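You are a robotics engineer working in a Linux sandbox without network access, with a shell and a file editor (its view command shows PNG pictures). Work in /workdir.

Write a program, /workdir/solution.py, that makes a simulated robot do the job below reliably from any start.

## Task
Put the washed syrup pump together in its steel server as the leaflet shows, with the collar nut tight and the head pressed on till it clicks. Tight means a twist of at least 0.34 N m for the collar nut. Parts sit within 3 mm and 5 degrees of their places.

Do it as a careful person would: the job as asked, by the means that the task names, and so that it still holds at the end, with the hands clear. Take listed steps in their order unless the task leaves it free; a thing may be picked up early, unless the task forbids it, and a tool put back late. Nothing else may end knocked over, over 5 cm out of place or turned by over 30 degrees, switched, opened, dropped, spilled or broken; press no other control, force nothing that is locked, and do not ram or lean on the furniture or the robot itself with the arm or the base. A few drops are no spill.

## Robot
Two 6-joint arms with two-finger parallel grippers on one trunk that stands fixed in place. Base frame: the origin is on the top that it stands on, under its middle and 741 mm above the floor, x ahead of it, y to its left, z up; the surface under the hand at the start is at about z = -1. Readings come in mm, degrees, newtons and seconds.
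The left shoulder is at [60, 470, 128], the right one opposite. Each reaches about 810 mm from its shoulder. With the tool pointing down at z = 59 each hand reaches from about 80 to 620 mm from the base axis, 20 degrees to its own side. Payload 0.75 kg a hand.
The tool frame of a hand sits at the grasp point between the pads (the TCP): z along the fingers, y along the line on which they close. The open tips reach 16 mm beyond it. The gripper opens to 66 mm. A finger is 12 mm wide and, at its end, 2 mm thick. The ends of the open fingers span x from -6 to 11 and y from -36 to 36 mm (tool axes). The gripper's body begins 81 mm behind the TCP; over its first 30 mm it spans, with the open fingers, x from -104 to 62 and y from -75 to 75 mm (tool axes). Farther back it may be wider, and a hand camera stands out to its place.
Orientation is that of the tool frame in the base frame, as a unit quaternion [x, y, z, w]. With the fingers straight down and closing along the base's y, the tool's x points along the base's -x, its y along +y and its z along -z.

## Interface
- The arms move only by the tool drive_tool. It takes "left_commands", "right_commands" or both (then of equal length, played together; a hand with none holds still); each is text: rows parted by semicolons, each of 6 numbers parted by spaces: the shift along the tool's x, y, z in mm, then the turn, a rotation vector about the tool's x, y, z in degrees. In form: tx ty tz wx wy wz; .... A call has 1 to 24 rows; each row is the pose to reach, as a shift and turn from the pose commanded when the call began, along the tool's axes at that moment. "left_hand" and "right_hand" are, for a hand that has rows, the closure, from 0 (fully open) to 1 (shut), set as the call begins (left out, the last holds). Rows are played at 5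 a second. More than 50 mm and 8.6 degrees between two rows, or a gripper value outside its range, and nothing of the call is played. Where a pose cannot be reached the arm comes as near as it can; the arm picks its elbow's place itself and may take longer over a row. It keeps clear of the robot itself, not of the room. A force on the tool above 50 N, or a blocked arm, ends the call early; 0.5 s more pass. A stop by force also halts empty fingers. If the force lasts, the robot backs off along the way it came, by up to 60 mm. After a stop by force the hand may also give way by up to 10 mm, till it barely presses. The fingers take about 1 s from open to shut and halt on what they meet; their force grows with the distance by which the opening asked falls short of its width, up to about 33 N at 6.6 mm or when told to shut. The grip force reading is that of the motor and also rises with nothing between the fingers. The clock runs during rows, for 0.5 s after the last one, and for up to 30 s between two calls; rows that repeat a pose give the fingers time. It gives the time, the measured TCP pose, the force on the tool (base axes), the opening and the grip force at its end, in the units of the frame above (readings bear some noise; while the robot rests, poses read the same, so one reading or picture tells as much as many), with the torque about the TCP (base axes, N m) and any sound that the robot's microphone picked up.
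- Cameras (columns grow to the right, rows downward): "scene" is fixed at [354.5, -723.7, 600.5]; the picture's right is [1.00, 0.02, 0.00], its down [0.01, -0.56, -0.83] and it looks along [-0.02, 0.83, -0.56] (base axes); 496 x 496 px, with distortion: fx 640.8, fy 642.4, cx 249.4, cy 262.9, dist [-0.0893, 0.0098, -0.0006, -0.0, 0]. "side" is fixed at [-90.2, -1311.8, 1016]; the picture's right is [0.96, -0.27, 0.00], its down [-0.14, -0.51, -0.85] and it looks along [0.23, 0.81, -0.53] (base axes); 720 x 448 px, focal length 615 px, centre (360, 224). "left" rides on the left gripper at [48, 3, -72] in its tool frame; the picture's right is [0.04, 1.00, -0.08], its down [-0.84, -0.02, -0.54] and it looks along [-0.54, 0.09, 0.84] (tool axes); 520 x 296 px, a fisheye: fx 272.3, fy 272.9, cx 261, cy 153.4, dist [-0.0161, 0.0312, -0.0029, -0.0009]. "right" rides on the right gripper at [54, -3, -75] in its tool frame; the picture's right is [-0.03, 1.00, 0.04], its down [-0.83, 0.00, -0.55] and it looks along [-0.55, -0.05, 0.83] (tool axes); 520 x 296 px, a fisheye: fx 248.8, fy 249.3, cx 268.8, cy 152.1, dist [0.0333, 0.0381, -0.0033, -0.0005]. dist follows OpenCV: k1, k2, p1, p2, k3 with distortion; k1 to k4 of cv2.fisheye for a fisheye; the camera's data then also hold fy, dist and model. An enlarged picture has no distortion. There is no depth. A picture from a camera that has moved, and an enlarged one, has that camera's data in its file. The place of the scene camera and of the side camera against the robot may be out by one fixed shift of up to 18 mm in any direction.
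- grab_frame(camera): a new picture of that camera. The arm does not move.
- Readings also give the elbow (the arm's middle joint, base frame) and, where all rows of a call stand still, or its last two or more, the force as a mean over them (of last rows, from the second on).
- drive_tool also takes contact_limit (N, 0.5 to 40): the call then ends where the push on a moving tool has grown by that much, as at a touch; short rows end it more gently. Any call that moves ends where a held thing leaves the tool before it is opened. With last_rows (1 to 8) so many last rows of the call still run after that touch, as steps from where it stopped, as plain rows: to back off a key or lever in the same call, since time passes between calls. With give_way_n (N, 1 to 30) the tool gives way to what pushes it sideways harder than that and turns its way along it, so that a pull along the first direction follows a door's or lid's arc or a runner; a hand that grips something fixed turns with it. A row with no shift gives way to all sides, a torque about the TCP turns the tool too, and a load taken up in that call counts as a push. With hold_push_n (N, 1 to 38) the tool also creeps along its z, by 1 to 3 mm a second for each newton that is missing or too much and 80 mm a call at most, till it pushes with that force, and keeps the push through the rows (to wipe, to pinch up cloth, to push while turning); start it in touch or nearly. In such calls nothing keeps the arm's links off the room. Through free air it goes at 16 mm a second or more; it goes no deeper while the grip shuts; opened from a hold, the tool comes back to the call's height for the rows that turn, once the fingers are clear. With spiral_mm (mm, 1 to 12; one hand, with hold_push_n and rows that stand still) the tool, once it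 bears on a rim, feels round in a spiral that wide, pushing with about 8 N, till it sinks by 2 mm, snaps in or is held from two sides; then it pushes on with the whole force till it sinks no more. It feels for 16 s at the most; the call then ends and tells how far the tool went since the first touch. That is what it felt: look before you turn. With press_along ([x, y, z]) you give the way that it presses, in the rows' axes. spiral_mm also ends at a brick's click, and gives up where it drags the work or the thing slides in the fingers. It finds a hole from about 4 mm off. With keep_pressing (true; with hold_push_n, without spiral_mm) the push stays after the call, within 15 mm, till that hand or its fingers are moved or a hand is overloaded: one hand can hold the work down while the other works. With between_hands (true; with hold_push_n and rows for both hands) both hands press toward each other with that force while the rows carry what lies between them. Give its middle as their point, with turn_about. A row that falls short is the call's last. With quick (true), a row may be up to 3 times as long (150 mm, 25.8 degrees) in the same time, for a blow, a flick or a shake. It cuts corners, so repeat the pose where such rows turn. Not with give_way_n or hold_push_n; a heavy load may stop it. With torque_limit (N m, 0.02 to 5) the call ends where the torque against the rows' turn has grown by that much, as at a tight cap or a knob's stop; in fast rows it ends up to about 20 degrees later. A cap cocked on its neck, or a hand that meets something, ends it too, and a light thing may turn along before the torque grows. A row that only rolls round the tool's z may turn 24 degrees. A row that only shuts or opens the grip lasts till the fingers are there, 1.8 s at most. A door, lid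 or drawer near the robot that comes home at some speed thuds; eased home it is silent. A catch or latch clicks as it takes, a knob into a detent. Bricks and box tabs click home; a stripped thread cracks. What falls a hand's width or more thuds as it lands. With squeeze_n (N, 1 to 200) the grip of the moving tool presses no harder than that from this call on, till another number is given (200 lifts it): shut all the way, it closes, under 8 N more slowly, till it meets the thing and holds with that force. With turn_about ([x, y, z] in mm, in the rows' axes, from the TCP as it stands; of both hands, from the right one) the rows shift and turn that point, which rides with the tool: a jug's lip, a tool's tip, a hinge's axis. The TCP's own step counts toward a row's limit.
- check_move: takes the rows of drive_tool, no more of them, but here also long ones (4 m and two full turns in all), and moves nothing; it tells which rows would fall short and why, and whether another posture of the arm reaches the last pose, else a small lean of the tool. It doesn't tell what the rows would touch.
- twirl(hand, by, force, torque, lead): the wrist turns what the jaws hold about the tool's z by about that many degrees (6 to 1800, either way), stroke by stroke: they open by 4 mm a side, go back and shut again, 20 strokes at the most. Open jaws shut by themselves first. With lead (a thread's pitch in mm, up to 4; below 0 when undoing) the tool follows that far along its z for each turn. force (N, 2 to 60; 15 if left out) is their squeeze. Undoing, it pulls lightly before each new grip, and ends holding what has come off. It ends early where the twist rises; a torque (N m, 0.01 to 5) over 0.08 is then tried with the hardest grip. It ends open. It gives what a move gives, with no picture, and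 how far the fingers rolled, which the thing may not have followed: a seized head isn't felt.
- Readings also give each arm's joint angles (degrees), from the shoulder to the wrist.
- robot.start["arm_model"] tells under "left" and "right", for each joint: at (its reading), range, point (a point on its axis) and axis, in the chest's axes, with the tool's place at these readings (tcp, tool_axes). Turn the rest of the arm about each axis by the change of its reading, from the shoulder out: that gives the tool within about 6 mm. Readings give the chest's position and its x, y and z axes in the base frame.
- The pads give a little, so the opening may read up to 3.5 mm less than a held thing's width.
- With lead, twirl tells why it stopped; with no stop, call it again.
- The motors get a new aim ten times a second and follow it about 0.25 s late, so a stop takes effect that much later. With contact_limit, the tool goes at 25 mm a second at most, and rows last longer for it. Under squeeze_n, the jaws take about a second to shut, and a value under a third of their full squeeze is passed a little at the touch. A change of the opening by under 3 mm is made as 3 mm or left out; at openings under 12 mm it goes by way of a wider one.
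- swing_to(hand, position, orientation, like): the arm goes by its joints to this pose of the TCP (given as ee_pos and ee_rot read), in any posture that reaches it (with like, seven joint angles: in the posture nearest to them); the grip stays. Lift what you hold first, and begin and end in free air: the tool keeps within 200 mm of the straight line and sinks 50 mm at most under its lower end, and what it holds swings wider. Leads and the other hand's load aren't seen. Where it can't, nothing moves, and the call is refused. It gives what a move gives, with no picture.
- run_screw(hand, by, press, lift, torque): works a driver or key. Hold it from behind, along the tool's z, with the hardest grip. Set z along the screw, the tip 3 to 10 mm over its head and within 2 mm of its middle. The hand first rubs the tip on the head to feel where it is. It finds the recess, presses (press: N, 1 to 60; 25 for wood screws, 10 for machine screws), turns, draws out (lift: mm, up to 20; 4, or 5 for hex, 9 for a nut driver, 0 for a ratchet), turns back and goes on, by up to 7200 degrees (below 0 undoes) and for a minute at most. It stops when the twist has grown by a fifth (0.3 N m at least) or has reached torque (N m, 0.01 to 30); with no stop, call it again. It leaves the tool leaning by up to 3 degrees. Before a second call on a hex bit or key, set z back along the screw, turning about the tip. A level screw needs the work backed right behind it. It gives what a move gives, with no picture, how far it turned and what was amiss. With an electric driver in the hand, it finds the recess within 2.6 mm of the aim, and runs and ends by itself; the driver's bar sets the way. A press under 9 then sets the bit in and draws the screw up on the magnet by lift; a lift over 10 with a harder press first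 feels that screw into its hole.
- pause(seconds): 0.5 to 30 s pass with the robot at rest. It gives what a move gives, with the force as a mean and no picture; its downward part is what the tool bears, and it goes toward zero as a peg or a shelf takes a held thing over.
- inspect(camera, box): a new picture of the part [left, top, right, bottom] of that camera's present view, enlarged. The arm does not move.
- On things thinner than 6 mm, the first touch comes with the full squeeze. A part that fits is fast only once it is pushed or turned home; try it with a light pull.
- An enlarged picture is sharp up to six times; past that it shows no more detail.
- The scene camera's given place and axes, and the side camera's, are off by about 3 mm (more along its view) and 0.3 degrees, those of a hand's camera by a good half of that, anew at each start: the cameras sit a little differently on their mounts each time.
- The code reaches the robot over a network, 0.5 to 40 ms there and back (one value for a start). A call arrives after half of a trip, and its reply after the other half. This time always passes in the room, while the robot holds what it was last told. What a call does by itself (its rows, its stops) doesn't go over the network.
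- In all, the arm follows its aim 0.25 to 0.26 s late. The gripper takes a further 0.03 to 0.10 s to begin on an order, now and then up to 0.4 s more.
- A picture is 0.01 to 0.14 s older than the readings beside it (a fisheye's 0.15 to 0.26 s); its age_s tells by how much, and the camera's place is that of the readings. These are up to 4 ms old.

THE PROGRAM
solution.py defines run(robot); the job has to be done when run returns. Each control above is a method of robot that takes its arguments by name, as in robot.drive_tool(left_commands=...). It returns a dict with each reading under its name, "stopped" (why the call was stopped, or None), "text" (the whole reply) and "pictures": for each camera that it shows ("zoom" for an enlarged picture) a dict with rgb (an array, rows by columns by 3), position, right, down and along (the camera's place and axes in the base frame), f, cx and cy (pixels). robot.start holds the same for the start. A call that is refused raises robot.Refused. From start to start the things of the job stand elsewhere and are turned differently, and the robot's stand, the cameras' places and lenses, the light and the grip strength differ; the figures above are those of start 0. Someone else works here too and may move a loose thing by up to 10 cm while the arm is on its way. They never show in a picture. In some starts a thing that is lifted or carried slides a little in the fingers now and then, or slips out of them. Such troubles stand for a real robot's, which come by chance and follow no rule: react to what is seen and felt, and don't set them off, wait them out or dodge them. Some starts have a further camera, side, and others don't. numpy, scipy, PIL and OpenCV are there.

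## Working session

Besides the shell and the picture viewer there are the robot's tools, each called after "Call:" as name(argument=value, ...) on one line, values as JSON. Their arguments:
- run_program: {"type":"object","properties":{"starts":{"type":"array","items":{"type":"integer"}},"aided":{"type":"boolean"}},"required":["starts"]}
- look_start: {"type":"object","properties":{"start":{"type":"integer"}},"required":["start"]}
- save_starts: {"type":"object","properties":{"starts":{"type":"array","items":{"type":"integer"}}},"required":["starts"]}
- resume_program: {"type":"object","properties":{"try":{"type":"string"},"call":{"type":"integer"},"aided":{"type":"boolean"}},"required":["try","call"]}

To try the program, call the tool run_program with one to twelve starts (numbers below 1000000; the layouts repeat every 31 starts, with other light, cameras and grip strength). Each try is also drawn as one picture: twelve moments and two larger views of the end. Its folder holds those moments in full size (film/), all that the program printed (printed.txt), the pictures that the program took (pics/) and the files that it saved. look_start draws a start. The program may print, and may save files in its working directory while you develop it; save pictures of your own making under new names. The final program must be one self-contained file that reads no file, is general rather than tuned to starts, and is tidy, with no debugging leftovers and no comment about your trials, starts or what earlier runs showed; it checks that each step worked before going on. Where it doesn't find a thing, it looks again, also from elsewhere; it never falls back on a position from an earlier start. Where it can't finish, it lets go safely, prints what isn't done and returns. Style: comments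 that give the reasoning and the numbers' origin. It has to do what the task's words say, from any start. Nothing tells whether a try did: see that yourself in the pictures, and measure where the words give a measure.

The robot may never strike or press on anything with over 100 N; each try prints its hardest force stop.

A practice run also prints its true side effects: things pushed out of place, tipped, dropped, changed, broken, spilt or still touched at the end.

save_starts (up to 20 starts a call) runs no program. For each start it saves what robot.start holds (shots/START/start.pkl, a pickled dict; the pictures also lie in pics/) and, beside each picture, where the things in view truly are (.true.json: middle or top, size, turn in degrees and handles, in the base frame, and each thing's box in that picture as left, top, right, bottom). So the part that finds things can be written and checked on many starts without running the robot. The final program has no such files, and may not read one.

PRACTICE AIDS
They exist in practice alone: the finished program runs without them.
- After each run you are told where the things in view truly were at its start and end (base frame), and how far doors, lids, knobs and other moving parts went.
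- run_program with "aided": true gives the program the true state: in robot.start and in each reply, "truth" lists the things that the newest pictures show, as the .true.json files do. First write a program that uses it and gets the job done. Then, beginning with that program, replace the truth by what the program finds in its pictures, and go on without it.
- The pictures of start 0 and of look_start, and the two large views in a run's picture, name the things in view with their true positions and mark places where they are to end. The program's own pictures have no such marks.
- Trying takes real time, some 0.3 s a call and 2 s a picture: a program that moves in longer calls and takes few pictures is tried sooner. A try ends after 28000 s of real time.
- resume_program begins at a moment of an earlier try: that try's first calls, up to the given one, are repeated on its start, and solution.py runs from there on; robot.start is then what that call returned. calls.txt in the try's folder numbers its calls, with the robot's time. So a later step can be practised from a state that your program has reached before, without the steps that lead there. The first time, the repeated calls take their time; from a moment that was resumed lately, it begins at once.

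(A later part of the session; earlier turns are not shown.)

```bash
cd /workdir && ls && wc -l src/*.py && tail -40 /tmp/mock/dev.txt
```

```text
__pycache__
build.py
core.py
devtail.py
dv.py
e1.py
e10.py
e11.py
e2.py
e3.py
e4.py
e5.py
e6.py
e7.py
e8.py
e9.py
ed.py
full.py
geo.pkl
geo0.py
lib0.py
m.png
m0.png
m10.png
m2.png
m3.png
mock.py
mon.sh
mon.txt
mont.py
old_devtail.py
old_p7.py
pics
plot.py
poses.pkl
rp.py
runs
sh.py
shots
solution.py
src
src_v1
start0
t1.py
t10.py
t11.py
t12.py
t13.py
t14.py
t15.py
t16.py
t17.py
t18.py
t19.py
t2.py
t20.py
t21.py
t22.py
t23.py
t24.py
t25.py
t26.py
t27.py
t28.py
t29.py
t3.py
t30.py
t4.py
t5.py
t6.py
t7.py
t8.py
t9.py
tune.py
   285 src/p1_base.py
   230 src/p2_shapes.py
   328 src/p3_filter.py
   169 src/p4_arms.py
   375 src/p5_plan.py
   293 src/p6_find.py
   549 src/p7_job.py
  2229 total
#1095 seat head  
  #1096 r hea:90/100/0.0 nut:90/100/0.0 rin:90/100/0.0 ser:90/100/0.0
  #1097 r hea:90/100/0.0 nut:90/100/0.0 rin:90/100/0.0
#1097 check_seat head z 91.0 off [0. 0.] tilt 0.0 yaw 0.0 seated False TRUE [] 
#1097 direct head ['right', 35.0, 10] 
  #1102 r hea:90/100/0.0 nut:90/100/0.0 rin:90/100/0.0
  #1104 r hea:90/100/0.0 nut:90/100/0.0 rin:90/100/0.0
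  #1106 r hea:90/100/0.0 nut:90/100/0.0 rin:90/100/0.0
  #1111 r hea:90/100/0.0 nut:90/100/0.0 rin:90/100/0.0
#1111 take head right open 42.4135058453642 lean/twist [ 10.2 161.7] mid [ 3.44  0.   10.  ] 
#1111 fetch head  
#1181 press firm False miss [ 0.1   0.1   4.85 -0.01  0.   -0.  ] F [0, 0, 25] 
#1182 press firm True miss [ 0.11  0.11  4.85 -0.01  0.   -0.  ] F [0, 0, 25] 
  #1184 r hea:90/100/0.0 nut:90/100/0.0 rin:90/100/0.0
  #1185 r hea:90/100/0.0 nut:90/100/0.0 rin:90/100/0.0
  #1190 r hea:90/100/0.0 nut:90/100/0.0
#1198 press firm False miss [-0.02  0.05 -0.23  0.02  0.01 -0.05] F [0, 0, 0] 
#1202 press_on_top  
#1202 seat head  
  #1203 r hea:90/100/0.0 nut:90/100/0.0 rin:90/100/0.0 ser:90/100/0.0
  #1204 r hea:90/100/0.0 nut:90/100/0.0 rin:90/100/0.0
#1204 check_seat head z 91.0 off [0. 0.] tilt 0.0 yaw 0.0 seated False TRUE [] 
#1204 direct head ['right', 35.0, 10] 
  #1209 r hea:90/100/0.0 nut:90/100/0.0 rin:90/100/0.0
  #1211 r hea:90/100/0.0 nut:90/100/0.0 rin:90/100/0.0
  #1213 r hea:90/100/0.0 nut:90/100/0.0 rin:90/100/0.0
  #1218 r hea:90/100/0.0 nut:90/100/0.0 rin:90/100/0.0
#1218 take head right open 42.4135058453642 lean/twist [ 10.2 161.7] mid [ 3.44  0.   10.  ] 
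#1218 fetch head  
#1288 press firm False miss [ 0.1   0.1   4.85 -0.01  0.   -0.  ] F [0, 0, 25] 
#1289 press firm True miss [ 0.11  0.11  4.85 -0.01  0.   -0.  ] F [0, 0, 25] 
  #1291 r hea:90/100/0.0 nut:90/100/0.0 rin:90/100/0.0
  #1292 r hea:90/100/0.0 nut:90/100/0.0 rin:90/100/0.0
  #1297 r hea:90/100/0.0 nut:90/100/0.0
#1305 press firm False miss [-0.02  0.05 -0.23  0.02  0.02 -0.05] F [0, 0, 0] 
#1309 press_on_top  
#1309 seat head  
  #1310 r hea:90/100/0.0 nut:90/100/0.0 rin:90/100/0.0 ser:90/100/0.0
  #1311 r hea:90/100/0.0 nut:90/100/0.0 rin:90/100/0.0
#1311 check_seat head z 91.0 off [0. 0.] tilt 0.0 yaw 0.0 seated False TRUE [] 
```

```bash
cd /workdir; cat mock.py | head -200
```

```text
"""logic-only dry run from a survey checkpoint: ideal arm, fits always succeed"""
import sys,os,time,subprocess,glob
os.makedirs('/tmp/mock',exist_ok=True);os.chdir('/tmp/mock')
exec(''.join(open(f).read() for f in sorted(glob.glob('/workdir/src/p*.py')))+open('/workdir/devtail.py').read())
class Mock:
    class Refused(Exception): pass
    def __init__(s): s.start={};s.turned=0;s.M=0
    def drive_tool(s,**kw):
        job=s.job;sc=job.scene;h='left' if 'left_commands' in kw else 'right';a=job.arms[h]
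        rows=np.array([r.split() for r in kw[h+'_commands'].split(';')],float);P=[np.eye(4)]+[frame(turn(r[3:]),r[:3]) for r in rows]
        for p,q in zip(P,P[1:]):
            d=step_between(p,q);assert norm(d[:3])<=50 and norm(d[3:])<=8.6,d
        qc=joints_for(h,a.command@P[-1]);lo,hi=qc-a.lead(qc,1),qc-a.lead(qc,-1)
        q=a.q
        for p in P[1:]:
            qc=joints_for(h,a.command@p);q=np.clip(q,qc-a.lead(qc,1),qc-a.lead(qc,-1))
            if not in_range(q,-4): dlog('  RANGE',q);s.bad+=1
        r=dict(stopped=None,heard=None)
        for k in HANDS:
            p=forward(k,q if k==h else sc.q[k]);r[k+'_ee_pos']=p[:3,3];r[k+'_ee_rot']=Rotation.from_matrix(p[:3,:3]).as_quat();r[k+'_opening']=sc.opening[k];r[k+'_force']=[0,0,0];r[k+'_moment']=[0,0,0.6]
        if h+'_hand' in kw:
            o=66*(1-kw[h+'_hand']);r[h+'_opening']=o if o>0 else grasp_of(s.name).width*sc.scale-1
        if 'torque_limit' in kw:
            s.turned+=abs(turn_of(P[-1])[2])
            if s.turned>900: r['stopped']='torque';sc.nominal['nut'][2,3]=20.3
        if s.name=='lid' and sc.parent['lid']==h and job.entered('lid'):
            deep=sc.points('server',90.6*UP)[2]-(sc.tool(h,q)@sc.relative('lid'))[2,3]
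            if deep>0: r[h+'_force']=[0,0,15];r[h+'_ee_pos']=r[h+'_ee_pos']+deep*UP
        if s.name=='head' and job.entered('head') and job.scene.pose('head')[2,3]<sc.points('plunger',89*UP)[2]: r['heard']='snap'
        if s.name=='head' and sc.parent['head']==h and job.entered('head'):
            deep=job.plan.head_place()[2]-(sc.tool(h,q)@sc.relative('head'))[2,3]
            if deep>0: r[h+'_force']=[0,0,25];r[h+'_ee_pos']=r[h+'_ee_pos']+deep*UP
        return r
    def inspect(s,camera,box): return dict(pictures=dict(zoom=s.job.eyes.lenses[camera].data))
    def grab_frame(s,camera): return dict(pictures={camera:s.job.eyes.lenses[camera].data})
Logged.put=lambda *a:None
Scene.see=lambda s,p,n:Fit(0.9,100)
Eyes.search=lambda s,v,m:None
overlay=lambda *a:None;save=lambda *a:None;relief_picture=lambda *a:None
for path in sys.argv[1:]:
    open('dev.txt','w');m=Mock();m.bad=0;job=m.job=restore(m,path if path.endswith('pkl') else path+'/ck_lid.pkl');t=time.time()
    for k,v in dict(home=None).items(): job.__dict__.setdefault(k,v)
    if path=='031_start32': job.scene.put('outlet ball','table',frame(position=(464,64,0)),[0]*6);job.plan.clutter.clear(job.scene)
    _co=Job.close_on
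    def co(n,*a,job=job,m=m):
        old,m.name=m.name,n;_co(job,n,*a);m.name=old
    job.close_on=co
    try:
        for n in PARTS[1:]: m.name=n;job.install(n)
        job.leave()
    except (Trouble,GiveUp) as e: print('FAILED',n,e)
    print(path,'bad',m.bad,'t',round(time.time()-t),'relays',[l.split()[2][:3] for l in open('dev.txt') if 'set_down' in l],[l.strip().split(' ',2)[2] for l in open('dev.txt') if ' stroke' in l])
```

```bash
cd /workdir && cat src/p1_base.py src/p4_arms.py
```

```text
"""Assemble the syrup pump in its server, in the leaflet's order.

The arms read their pose some millimetres and degrees wrong, while the parts fit with under a
millimetre of play. So one Kalman filter holds the parts' places together with the errors of
arms and cameras, and every picture corrects it by laying the parts' known outlines on the
picture's edges. Moves are planned against that map and servoed joint by joint.

Units are mm, degrees and newtons. A pose is a 4 x 4 matrix in the base frame.
"""
import itertools

import cv2
import numpy as np
from scipy.ndimage import distance_transform_edt, map_coordinates
from scipy.spatial import ConvexHull
from scipy.spatial.transform import Rotation

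HANDS = ("left", "right")
UP = np.array([0.0, 0.0, 1.0])
norm = np.linalg.norm


class Trouble(Exception):
    """A step did not work out. The caller looks again and retries."""


class GiveUp(Exception):
    """The job cannot be finished."""


class Lost(Trouble):
    """A part does not show where the map has it."""

    def __init__(self, name):
        super().__init__(f"the {name} is not where it was")
        self.name = name


# ---------------------------------------------------------------------------------------------
# Geometry
# ---------------------------------------------------------------------------------------------

def rot_y(angle):
    c, s = np.cos(np.radians(angle)), np.sin(np.radians(angle))
    return np.array([[c, 0, s], [0, 1, 0], [-s, 0, c]])


def rot_z(angle):
    c, s = np.cos(np.radians(angle)), np.sin(np.radians(angle))
    return np.array([[c, -s, 0], [s, c, 0], [0, 0, 1]])


def turn(vector):
    """Rotation matrix of a rotation vector."""
    return cv2.Rodrigues(np.radians(np.asarray(vector, float)))[0]


def turn_of(matrix):
    """Rotation vector of a rotation matrix."""
    return np.degrees(Rotation.from_matrix(matrix[:3, :3]).as_rotvec())


def frame(rotation=np.eye(3), position=(0, 0, 0)):
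    pose = np.eye(4)
    pose[:3, :3], pose[:3, 3] = rotation, position
    return pose


def inverse(pose):
    return frame(pose[:3, :3].T, -pose[:3, :3].T @ pose[:3, 3])


def apply(pose, points):
    return np.asarray(points, float) @ pose[:3, :3].T + pose[:3, 3]


def shifted(pose, shift):
    return frame(pose[:3, :3], pose[:3, 3] + shift)


def nudged(pose, step):
    """The pose shifted by step[:3] and turned about its own origin by step[3:6]."""
    return frame(turn(step[3:6]) @ pose[:3, :3], pose[:3, 3] + step[:3])


def step_between(start, end):
    """The step for which nudged(start, step) is end."""
    return np.r_[end[:3, 3] - start[:3, 3], turn_of(end[:3, :3] @ start[:3, :3].T)]


def unit(vectors):
    return vectors / (norm(vectors, axis=-1, keepdims=True) + 1e-12)


def heading(vector):
    return np.degrees(np.arctan2(vector[1], vector[0]))


def wrap(angle, period=360):
    return (angle + period / 2) % period - period / 2


def tilt_of(pose):
    return np.degrees(np.arccos(np.clip(pose[2, 2], -1, 1)))


def circle(radius, z=0.0, count=24):
    angle = np.arange(count) * 2 * np.pi / count
    return np.c_[radius * np.cos(angle), radius * np.sin(angle), np.full(count, z)]


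def table_grid(low, high, spacing, z):
    """Points of a level grid, indexed by x and then y."""
    axes = (np.arange(a, b, spacing) for a, b in zip(low, high))
    return np.stack(np.meshgrid(*axes, z, indexing="ij"), -1)[:, :, 0]


def pointing_down(yaw, lean=0.0):
    """Tool axes with a level closing line. The camera looks toward the heading yaw, and the
    fingers swing that way by lean."""
    return rot_z(yaw) @ rot_y(180 - lean)


# ---------------------------------------------------------------------------------------------
# Arm kinematics (lengths and ranges as in robot.start["arm_model"])
# ---------------------------------------------------------------------------------------------

SHOULDER = {"left": np.array([60.0, 470.0, 128.0]), "right": np.array([60.0, -470.0, 128.0])}
UPPER_ARM, FOREARM, WRIST_TO_TCP = np.array([60.0, 0.0, 300.0]), 300.0, 199.8
UPPER_ARM_SKEW = np.degrees(np.arctan2(UPPER_ARM[0], UPPER_ARM[2]))
# The ranges, less room for the friction lead. The elbow also keeps off its stretched pose
# (11 degrees) and the wrist off its straight one, where small shifts need large turns.
JOINT_LOW = np.array([-170, -98, 24, -120, 15, -170])
JOINT_HIGH = np.array([170, 65, 165, 120, 121, 170])


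def arm_points(hand, q):
    """Elbow, wrist and tool pose at the joint angles q, counted as for the right arm."""
    axes = rot_z(q[0]) @ rot_y(q[1])
    elbow = SHOULDER[hand] + axes @ UPPER_ARM
    axes = axes @ rot_y(q[2])
    wrist = elbow + FOREARM * axes[:, 2]
    axes = axes @ rot_z(q[3]) @ rot_y(q[4]) @ rot_z(q[5])
    return elbow, wrist, frame(axes, wrist + WRIST_TO_TCP * axes[:, 2])


def forward(hand, q):
    return arm_points(hand, q)[2]


def joints_for(hand, pose):
    """Joint angles with the elbow up and the wrist bent down; beyond reach, the stretched arm."""
    wrist = pose[:3, 3] - WRIST_TO_TCP * pose[:3, 2] - SHOULDER[hand]
    upper = norm(UPPER_ARM)
    cosine = np.clip((wrist @ wrist - upper ** 2 - FOREARM ** 2) / (2 * upper * FOREARM), -1, 1)
    bend = np.arccos(cosine)
    slope = np.arctan2(norm(wrist[:2]), wrist[2]) - np.arctan2(FOREARM * np.sin(bend),
                                                               upper + FOREARM * cosine)
    waist = heading(wrist)
    shoulder, elbow = np.degrees(slope) - UPPER_ARM_SKEW, np.degrees(bend) + UPPER_ARM_SKEW
    rest = (rot_z(waist) @ rot_y(shoulder + elbow)).T @ pose[:3, :3]
    return np.array([waist, shoulder, elbow, heading(rest[:, 2]), tilt_of(rest),
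                     heading((-rest[2, 0], rest[2, 1]))])


def in_range(q, spare=0.0):
    return bool(np.all(q > JOINT_LOW + spare) and np.all(q < JOINT_HIGH - spare))


def shoulder_load(q, weight):
    """Gravity's torque on the shoulder (N m) with this weight in the hand, for links of 2.2 kg in all.

    The shoulder lifts briskly up to about 9, and only at a creep by 10.9.
    """
    levers = np.sin(np.radians([q[1] + UPPER_ARM_SKEW, q[1] + q[2], q[1] + q[2] + q[4]]))
    return levers @ ((6.1, 3.44, 0.77) + weight * np.array([norm(UPPER_ARM), FOREARM, WRIST_TO_TCP]) / 1000)


def weight_of(name):
    return 3.0 if name == "lid" else 0.5 if name else 0.0


def read_pose(reply, hand):
    return frame(Rotation.from_quat(reply[hand + "_ee_rot"]).as_matrix(), reply[hand + "_ee_pos"])


# ---------------------------------------------------------------------------------------------
# Pictures
# ---------------------------------------------------------------------------------------------

class Picture:
    """One picture with its lens, and its edges sorted by direction.

    A hand's picture keeps the joint readings q that it was taken at; without, it rides with the hand.
    """

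    DIRECTIONS = 8

    def __init__(self, camera, data, q=None):
        self.camera, self.data, self.q, self.rgb = camera, data, q, np.asarray(data["rgb"])
        axes = np.array([data["right"], data["down"], data["along"]]).T
        self.given = frame(Rotation.from_matrix(axes).as_matrix(), data["position"])
        self.size = np.array(self.rgb.shape[1::-1])
        # Lifting the dark tones gives the black nut's edges as much weight as the white parts'.
        self.smooth = cv2.GaussianBlur(255 * (self.rgb.astype(np.float32) / 255) ** 0.75, (0, 0), 0.8)
        self._edges = self._distances = None

    def project(self, points):
        """Pixels of points in the camera's frame; those behind it land far outside."""
        x, y, z = np.moveaxis(points, -1, 0)
        data = self.data
        if data.get("model") == "fisheye":
            radius = np.hypot(x, y) + 1e-9
            angle = np.arctan2(radius, z)
            gain = angle * np.polyval([*data["dist"][::-1], 1], np.minimum(angle, 1.4) ** 2) / radius
            a, b = x * gain, y * gain
        else:
            a, b = x / np.maximum(z, 1), y / np.maximum(z, 1)
            if data.get("dist") is not None:
                k1, k2, p1, p2, k3 = data["dist"]
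                r2 = np.minimum(a * a + b * b, 1)
                gain = 1 + r2 * (k1 + r2 * (k2 + r2 * k3))
                a, b = (a * gain + 2 * p1 * a * b + p2 * (r2 + 2 * a * a),
                        b * gain + p1 * (r2 + 2 * b * b) + 2 * p2 * a * b)
        pixels = np.stack([data["f"] * a + data["cx"], data.get("fy", data["f"]) * b + data["cy"]], -1)
        return np.where(z[..., None] > 1, pixels - 0.5, -1e4)   # cx, cy count from the first pixel's corner

    def holds(self, pixels, border=3):
        return np.all((pixels >= border) & (pixels <= self.size - 1 - border), axis=-1)

    def lookup(self, layer, pixels):
        """Values of a picture-sized array at the nearest pixels."""
        at = np.clip(np.rint(pixels), 0, self.size - 1).astype(np.int32)
        return layer[at[..., 1], at[..., 0]]

    def normals(self, points, tangents):
        along = self.project(points + 0.05 * tangents) - self.project(points)
        return unit(along[:, ::-1] * (1, -1))

    @property
    def edges(self):
        """Canny edges of the strongest colour channel: mask, direction, least slope that counts."""
        if self._edges is None:
            dx, dy = (cv2.Sobel(self.smooth, cv2.CV_32F, *order) for order in ((1, 0), (0, 1)))
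            channel = np.argmax(dx * dx + dy * dy, axis=2)[..., None]
            dx, dy = (np.take_along_axis(d, channel, 2)[..., 0] for d in (dx, dy))
            # Most of a picture is plain, so a low percentile of the slope measures its grain.
            least = max(14.0, 2.6 * np.percentile(np.hypot(dx, dy), 25))
            mask = cv2.Canny(dx.astype(np.int16), dy.astype(np.int16), least, 2 * least, L2gradient=True)
            self._edges = mask > 0, np.degrees(np.arctan2(dy, dx)), least / 8   # Sobel's gain is 8
        return self._edges

    def edge_distance(self, pixels, normals):
        """Distance from each pixel to the nearest edge that runs about the same way."""
        sector = 180 / self.DIRECTIONS
        if self._distances is None:
            mask, direction, _ = self.edges
            self._distances = np.stack([
                cv2.distanceTransform(np.uint8(~(mask & (abs(wrap(direction - k * sector, 180)) < sector))),
                                      cv2.DIST_L2, 3) for k in range(self.DIRECTIONS)], -1)
        layer = np.rint(heading(normals.T) / sector).astype(int) % self.DIRECTIONS
        at = np.clip(np.rint(pixels), 0, self.size - 1).astype(np.int32)
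        return self._distances[at[..., 1], at[..., 0], layer]

    def nearest_edge(self, pixels, normals, reach):
        """Offset along each normal to the likeliest edge within reach, and whether there is one."""
        offsets = np.arange(-reach - 1.5, reach + 1.51, 0.5)
        line = (pixels[:, None] + offsets[:, None] * normals[:, None]).astype(np.float32)
        side = (normals[:, None, ::-1] * (1, -1)).astype(np.float32)

        def colours(at):
            return cv2.remap(self.smooth, at, None, cv2.INTER_LINEAR, borderMode=cv2.BORDER_REPLICATE)

        before, on, after = colours(line - side), colours(line), colours(line + side)
        mean = (before + on + after) / 3
        slope = abs(mean[:, 4:] - mean[:, :-4]).max(axis=2) / 2
        askew = abs(after - before)[:, 2:-2].max(axis=2) / 2
        offsets, middle = offsets[3:-3], slope[:, 1:-1]
        peak = ((middle > slope[:, :-2]) & (middle >= slope[:, 2:]) & (middle > self.edges[2])
                & (askew[:, 1:-1] < 0.6 * middle))
        merit = peak * middle ** 0.4 * np.exp(-(offsets / reach) ** 2)
        row, best = np.arange(len(pixels)), merit.argmax(axis=1)
        a, b, c = (slope[row, best + k] for k in range(3))
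        fraction = np.clip(0.5 * (a - c) / np.minimum(a - 2 * b + c, -1e-6), -1, 1)
        return offsets[best] + 0.5 * fraction, merit[row, best] > 0


# ---------------------------------------------------------------------------------------------
# Driving the soft arms
# ---------------------------------------------------------------------------------------------

def between(start, end, shift, angle):
    """Even poses on the straight way from start (left out) to end, with steps no larger than these."""
    step = step_between(start, end)
    count = max(1, int(np.ceil(max(norm(step[:3]) / shift, norm(step[3:]) / angle))))
    return [nudged(start, step * k / count) for k in range(1, count + 1)]


class Arm:
    """One arm. Its joints stick, so each is commanded ahead of its goal by what it takes to slide."""

    # From commanded less read angles: half the width of each joint's dead band, and the scatter
    # of where it comes to rest after sliding on, or back.
    BAND = np.array([0.08, 0.75, 0.3, 0.12, 0.2, 0.18])
    SCATTER_ON = np.array([0.08, 0.12, 0.14, 0.14, 0.15, 0.18])
    SCATTER_BACK = np.array([0.11, 0.28, 0.2, 0.17, 0.2, 0.24])

    def __init__(self, robot, scene, hand):
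        self.robot, self.scene, self.hand = robot, scene, hand
        self.bias, self.way = np.zeros((2, 6)), np.zeros(6)
        self.reply, self.heard = robot.start, []
        self.command = forward(hand, self.q + self.lead(self.q, self.way))

    @property
    def q(self):
        return self.scene.q[self.hand]

    @property
    def pose(self):
        return self.scene.tool(self.hand)

    @property
    def opening(self):
        return self.scene.opening[self.hand]

    @property
    def yaw(self):
        return heading(self.pose[:, 1]) - 90

    @property
    def push(self):
        """The downward push of the tool. Friction adds about 3 N to it on the way down."""
        return self.reply[self.hand + "_force"][2]

    def lead(self, q, way):
        """Command less reading of joints that slide that way. Shoulder and elbow also sag."""
        load = np.sin(np.radians(q[1] + UPPER_ARM_SKEW))
        return (self.bias[0] + np.array([0, -0.75 - load, -0.4, 0, 0, 0])
                + way * (self.bias[1] + self.BAND + np.array([0, 0.4 * load, 0, 0, 0, 0])))

    def note(self, reply):
        self.reply = reply
        self.heard.append(str(reply.get("heard")))
        for hand in HANDS:
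            self.scene.opening[hand] = reply[hand + "_opening"]
            self.scene.moved(hand, joints_for(hand, read_pose(reply, hand)))

    def play(self, commands, **options):
        """Drive through these commanded poses. Tells why it was stopped, if it was."""
        commands = [row for pair in itertools.pairwise([self.command, *commands]) for row in between(*pair, 48, 8.2)]
        for first in range(0, len(commands), 24):   # a call takes 24 rows, each up to 50 mm and 8.6 degrees
            back = inverse(self.command)
            rows = [np.r_[(back @ pose)[:3, 3], turn_of(back @ pose)] for pose in commands[first:first + 24]]
            text = "; ".join(" ".join(f"{value:.3f}" for value in row) for row in rows)
            self.note(self.robot.drive_tool(**{self.hand + "_commands": text}, **options))
            self.command = commands[first + len(rows) - 1]
            if self.reply["stopped"]:
                # The reading then counts as the command, and the robot keeps up the sag's lead itself.
                self.command = forward(self.hand, self.q)
                self.bias[0] -= self.lead(self.q, 0)
                break
        return self.reply["stopped"]

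    def paced(self, path):
        """More rows where the shoulder lifts a long lever. If it lagged behind the elbow, the tool would dive."""
        weight = weight_of(self.scene.held_by(self.hand))
        for last, q in itertools.pairwise([self.q, *path]):
            most = max(0.8, 2 * (10.4 - shoulder_load(last, weight)))
            yield from np.linspace(last, q, int(max(0, last[1] - q[1]) / most) + 2)[1:]

    def follow(self, path, free=True, rest=3, **options):
        """Go through these joint readings, one a row. In free air, learn the friction from it.

        Some rows of rest follow, since the arm trails by 0.25 s and a picture is as old again.
        """
        way, lead = self.way, joints_for(self.hand, self.command) - self.q
        commands, last, driven = [], self.q, np.zeros(6, bool)
        for q in self.paced(path):
            slides = abs(q - last) > 0.02
            way = np.where(slides, np.sign(q - last), way)
            lead = np.where(slides, self.lead(q, way), lead)
            last, driven = np.where(slides, q, last), driven | slides
            commands.append(forward(self.hand, last + lead))
        stopped = self.play(commands + commands[-1:] * rest, **options)
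        if stopped and free:
            raise Trouble(stopped)
        if free:
            miss = driven * np.clip(last - self.q, -1.5, 1.5)
            widen = 0.15 * miss * way * (way * self.way < 0)
            self.bias = self.bias + [0.55 * miss - widen * way, widen]
        self.way = way
        return stopped

    def glide(self, goal, step=35, **options):
        """Move the tool straight to a true pose."""
        return self.follow([self.scene.joints_at(self.hand, pose) for pose in between(self.pose, goal, step, 7)],
                           **options)

    def grip(self, opening, force=200):
        """Open or shut the fingers. They take a second, and up to 0.5 s to begin."""
        closure = float(np.clip(1 - opening / FULL_OPENING, 0, 1))
        self.play([self.command] * 5, squeeze_n=force, **{self.hand + "_hand": closure})

    def press(self, goal, force, until=lambda: False):
        """Feel down to the goal in small steps. Tells whether that force stopped it on the way."""
        whole, firm = step_between(goal, self.pose), 0
        for _ in range(70):
            lack, left = force - self.push, self.pose[2, 3] - goal[2, 3]
            firm = firm + 1 if lack < 0 else 0
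            if firm == 2 or left < 0.7 or until():
                break
            # The soft arm veers and tips under load, so half of that is taken back each time.
            # It also yields to side forces, or it would wind up against a bore that guides it.
            step = 0.5 * step_between(self.pose, nudged(goal, whole * min(1, left / whole[2])))
            step[:2] += 0.1 * np.array(self.reply[self.hand + "_force"][:2])
            step[2] = -np.clip(min(lack / 2, left), 1, 5 if left > 20 else 3.5)
            if self.play([nudged(self.command, step)] * 2):
                raise Trouble(self.reply["stopped"])
        return firm == 2

    def relax(self):
        """Stay in place, without pressing."""
        self.play([forward(self.hand, self.q + self.lead(self.q, 0))] * 2)
        self.way = np.zeros(6)

    def best_step(self, goal, point, slack):
        """Joint readings that bring a point of the tool nearest to where it is at the goal.

        Slack holds the errors in shift and turn that weigh the same. A joint that moves adds its
        scatter and one that rests adds none, so only those move that are worth it.
        """
        at = frame(position=point)
        now = self.pose @ at
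        error = step_between(now, goal @ at) / slack
        rates = np.array([step_between(now, self.scene.tool(self.hand, self.q + 0.01 * one) @ at)
                          for one in np.eye(6)]).T / 0.01 / np.c_[slack]
        steps = []
        for moving in list(itertools.product((False, True), repeat=6))[1:]:
            step = np.linalg.lstsq(rates * moving, error, rcond=None)[0] * moving
            scatter = moving * np.where(step * self.way < 0, self.SCATTER_BACK, self.SCATTER_ON)
            steps.append((norm(rates @ step - error) ** 2 + 0.5 * norm(rates * scatter) ** 2, step))
        return self.q + min(steps, key=lambda pair: pair[0])[1]

    def miss(self, goal, point):
        at = frame(position=point)
        return step_between(goal @ at, self.pose @ at)

    def settle(self, goal, point, slack, tries=8):
        """Inch to the goal until the point is within the slack. Tells whether it got there."""
        for _ in range(tries):
            if norm(self.miss(goal, point) / slack) < 1:
                return True
            self.follow([self.best_step(goal, point, slack)])
        return norm(self.miss(goal, point) / slack) < 1
```

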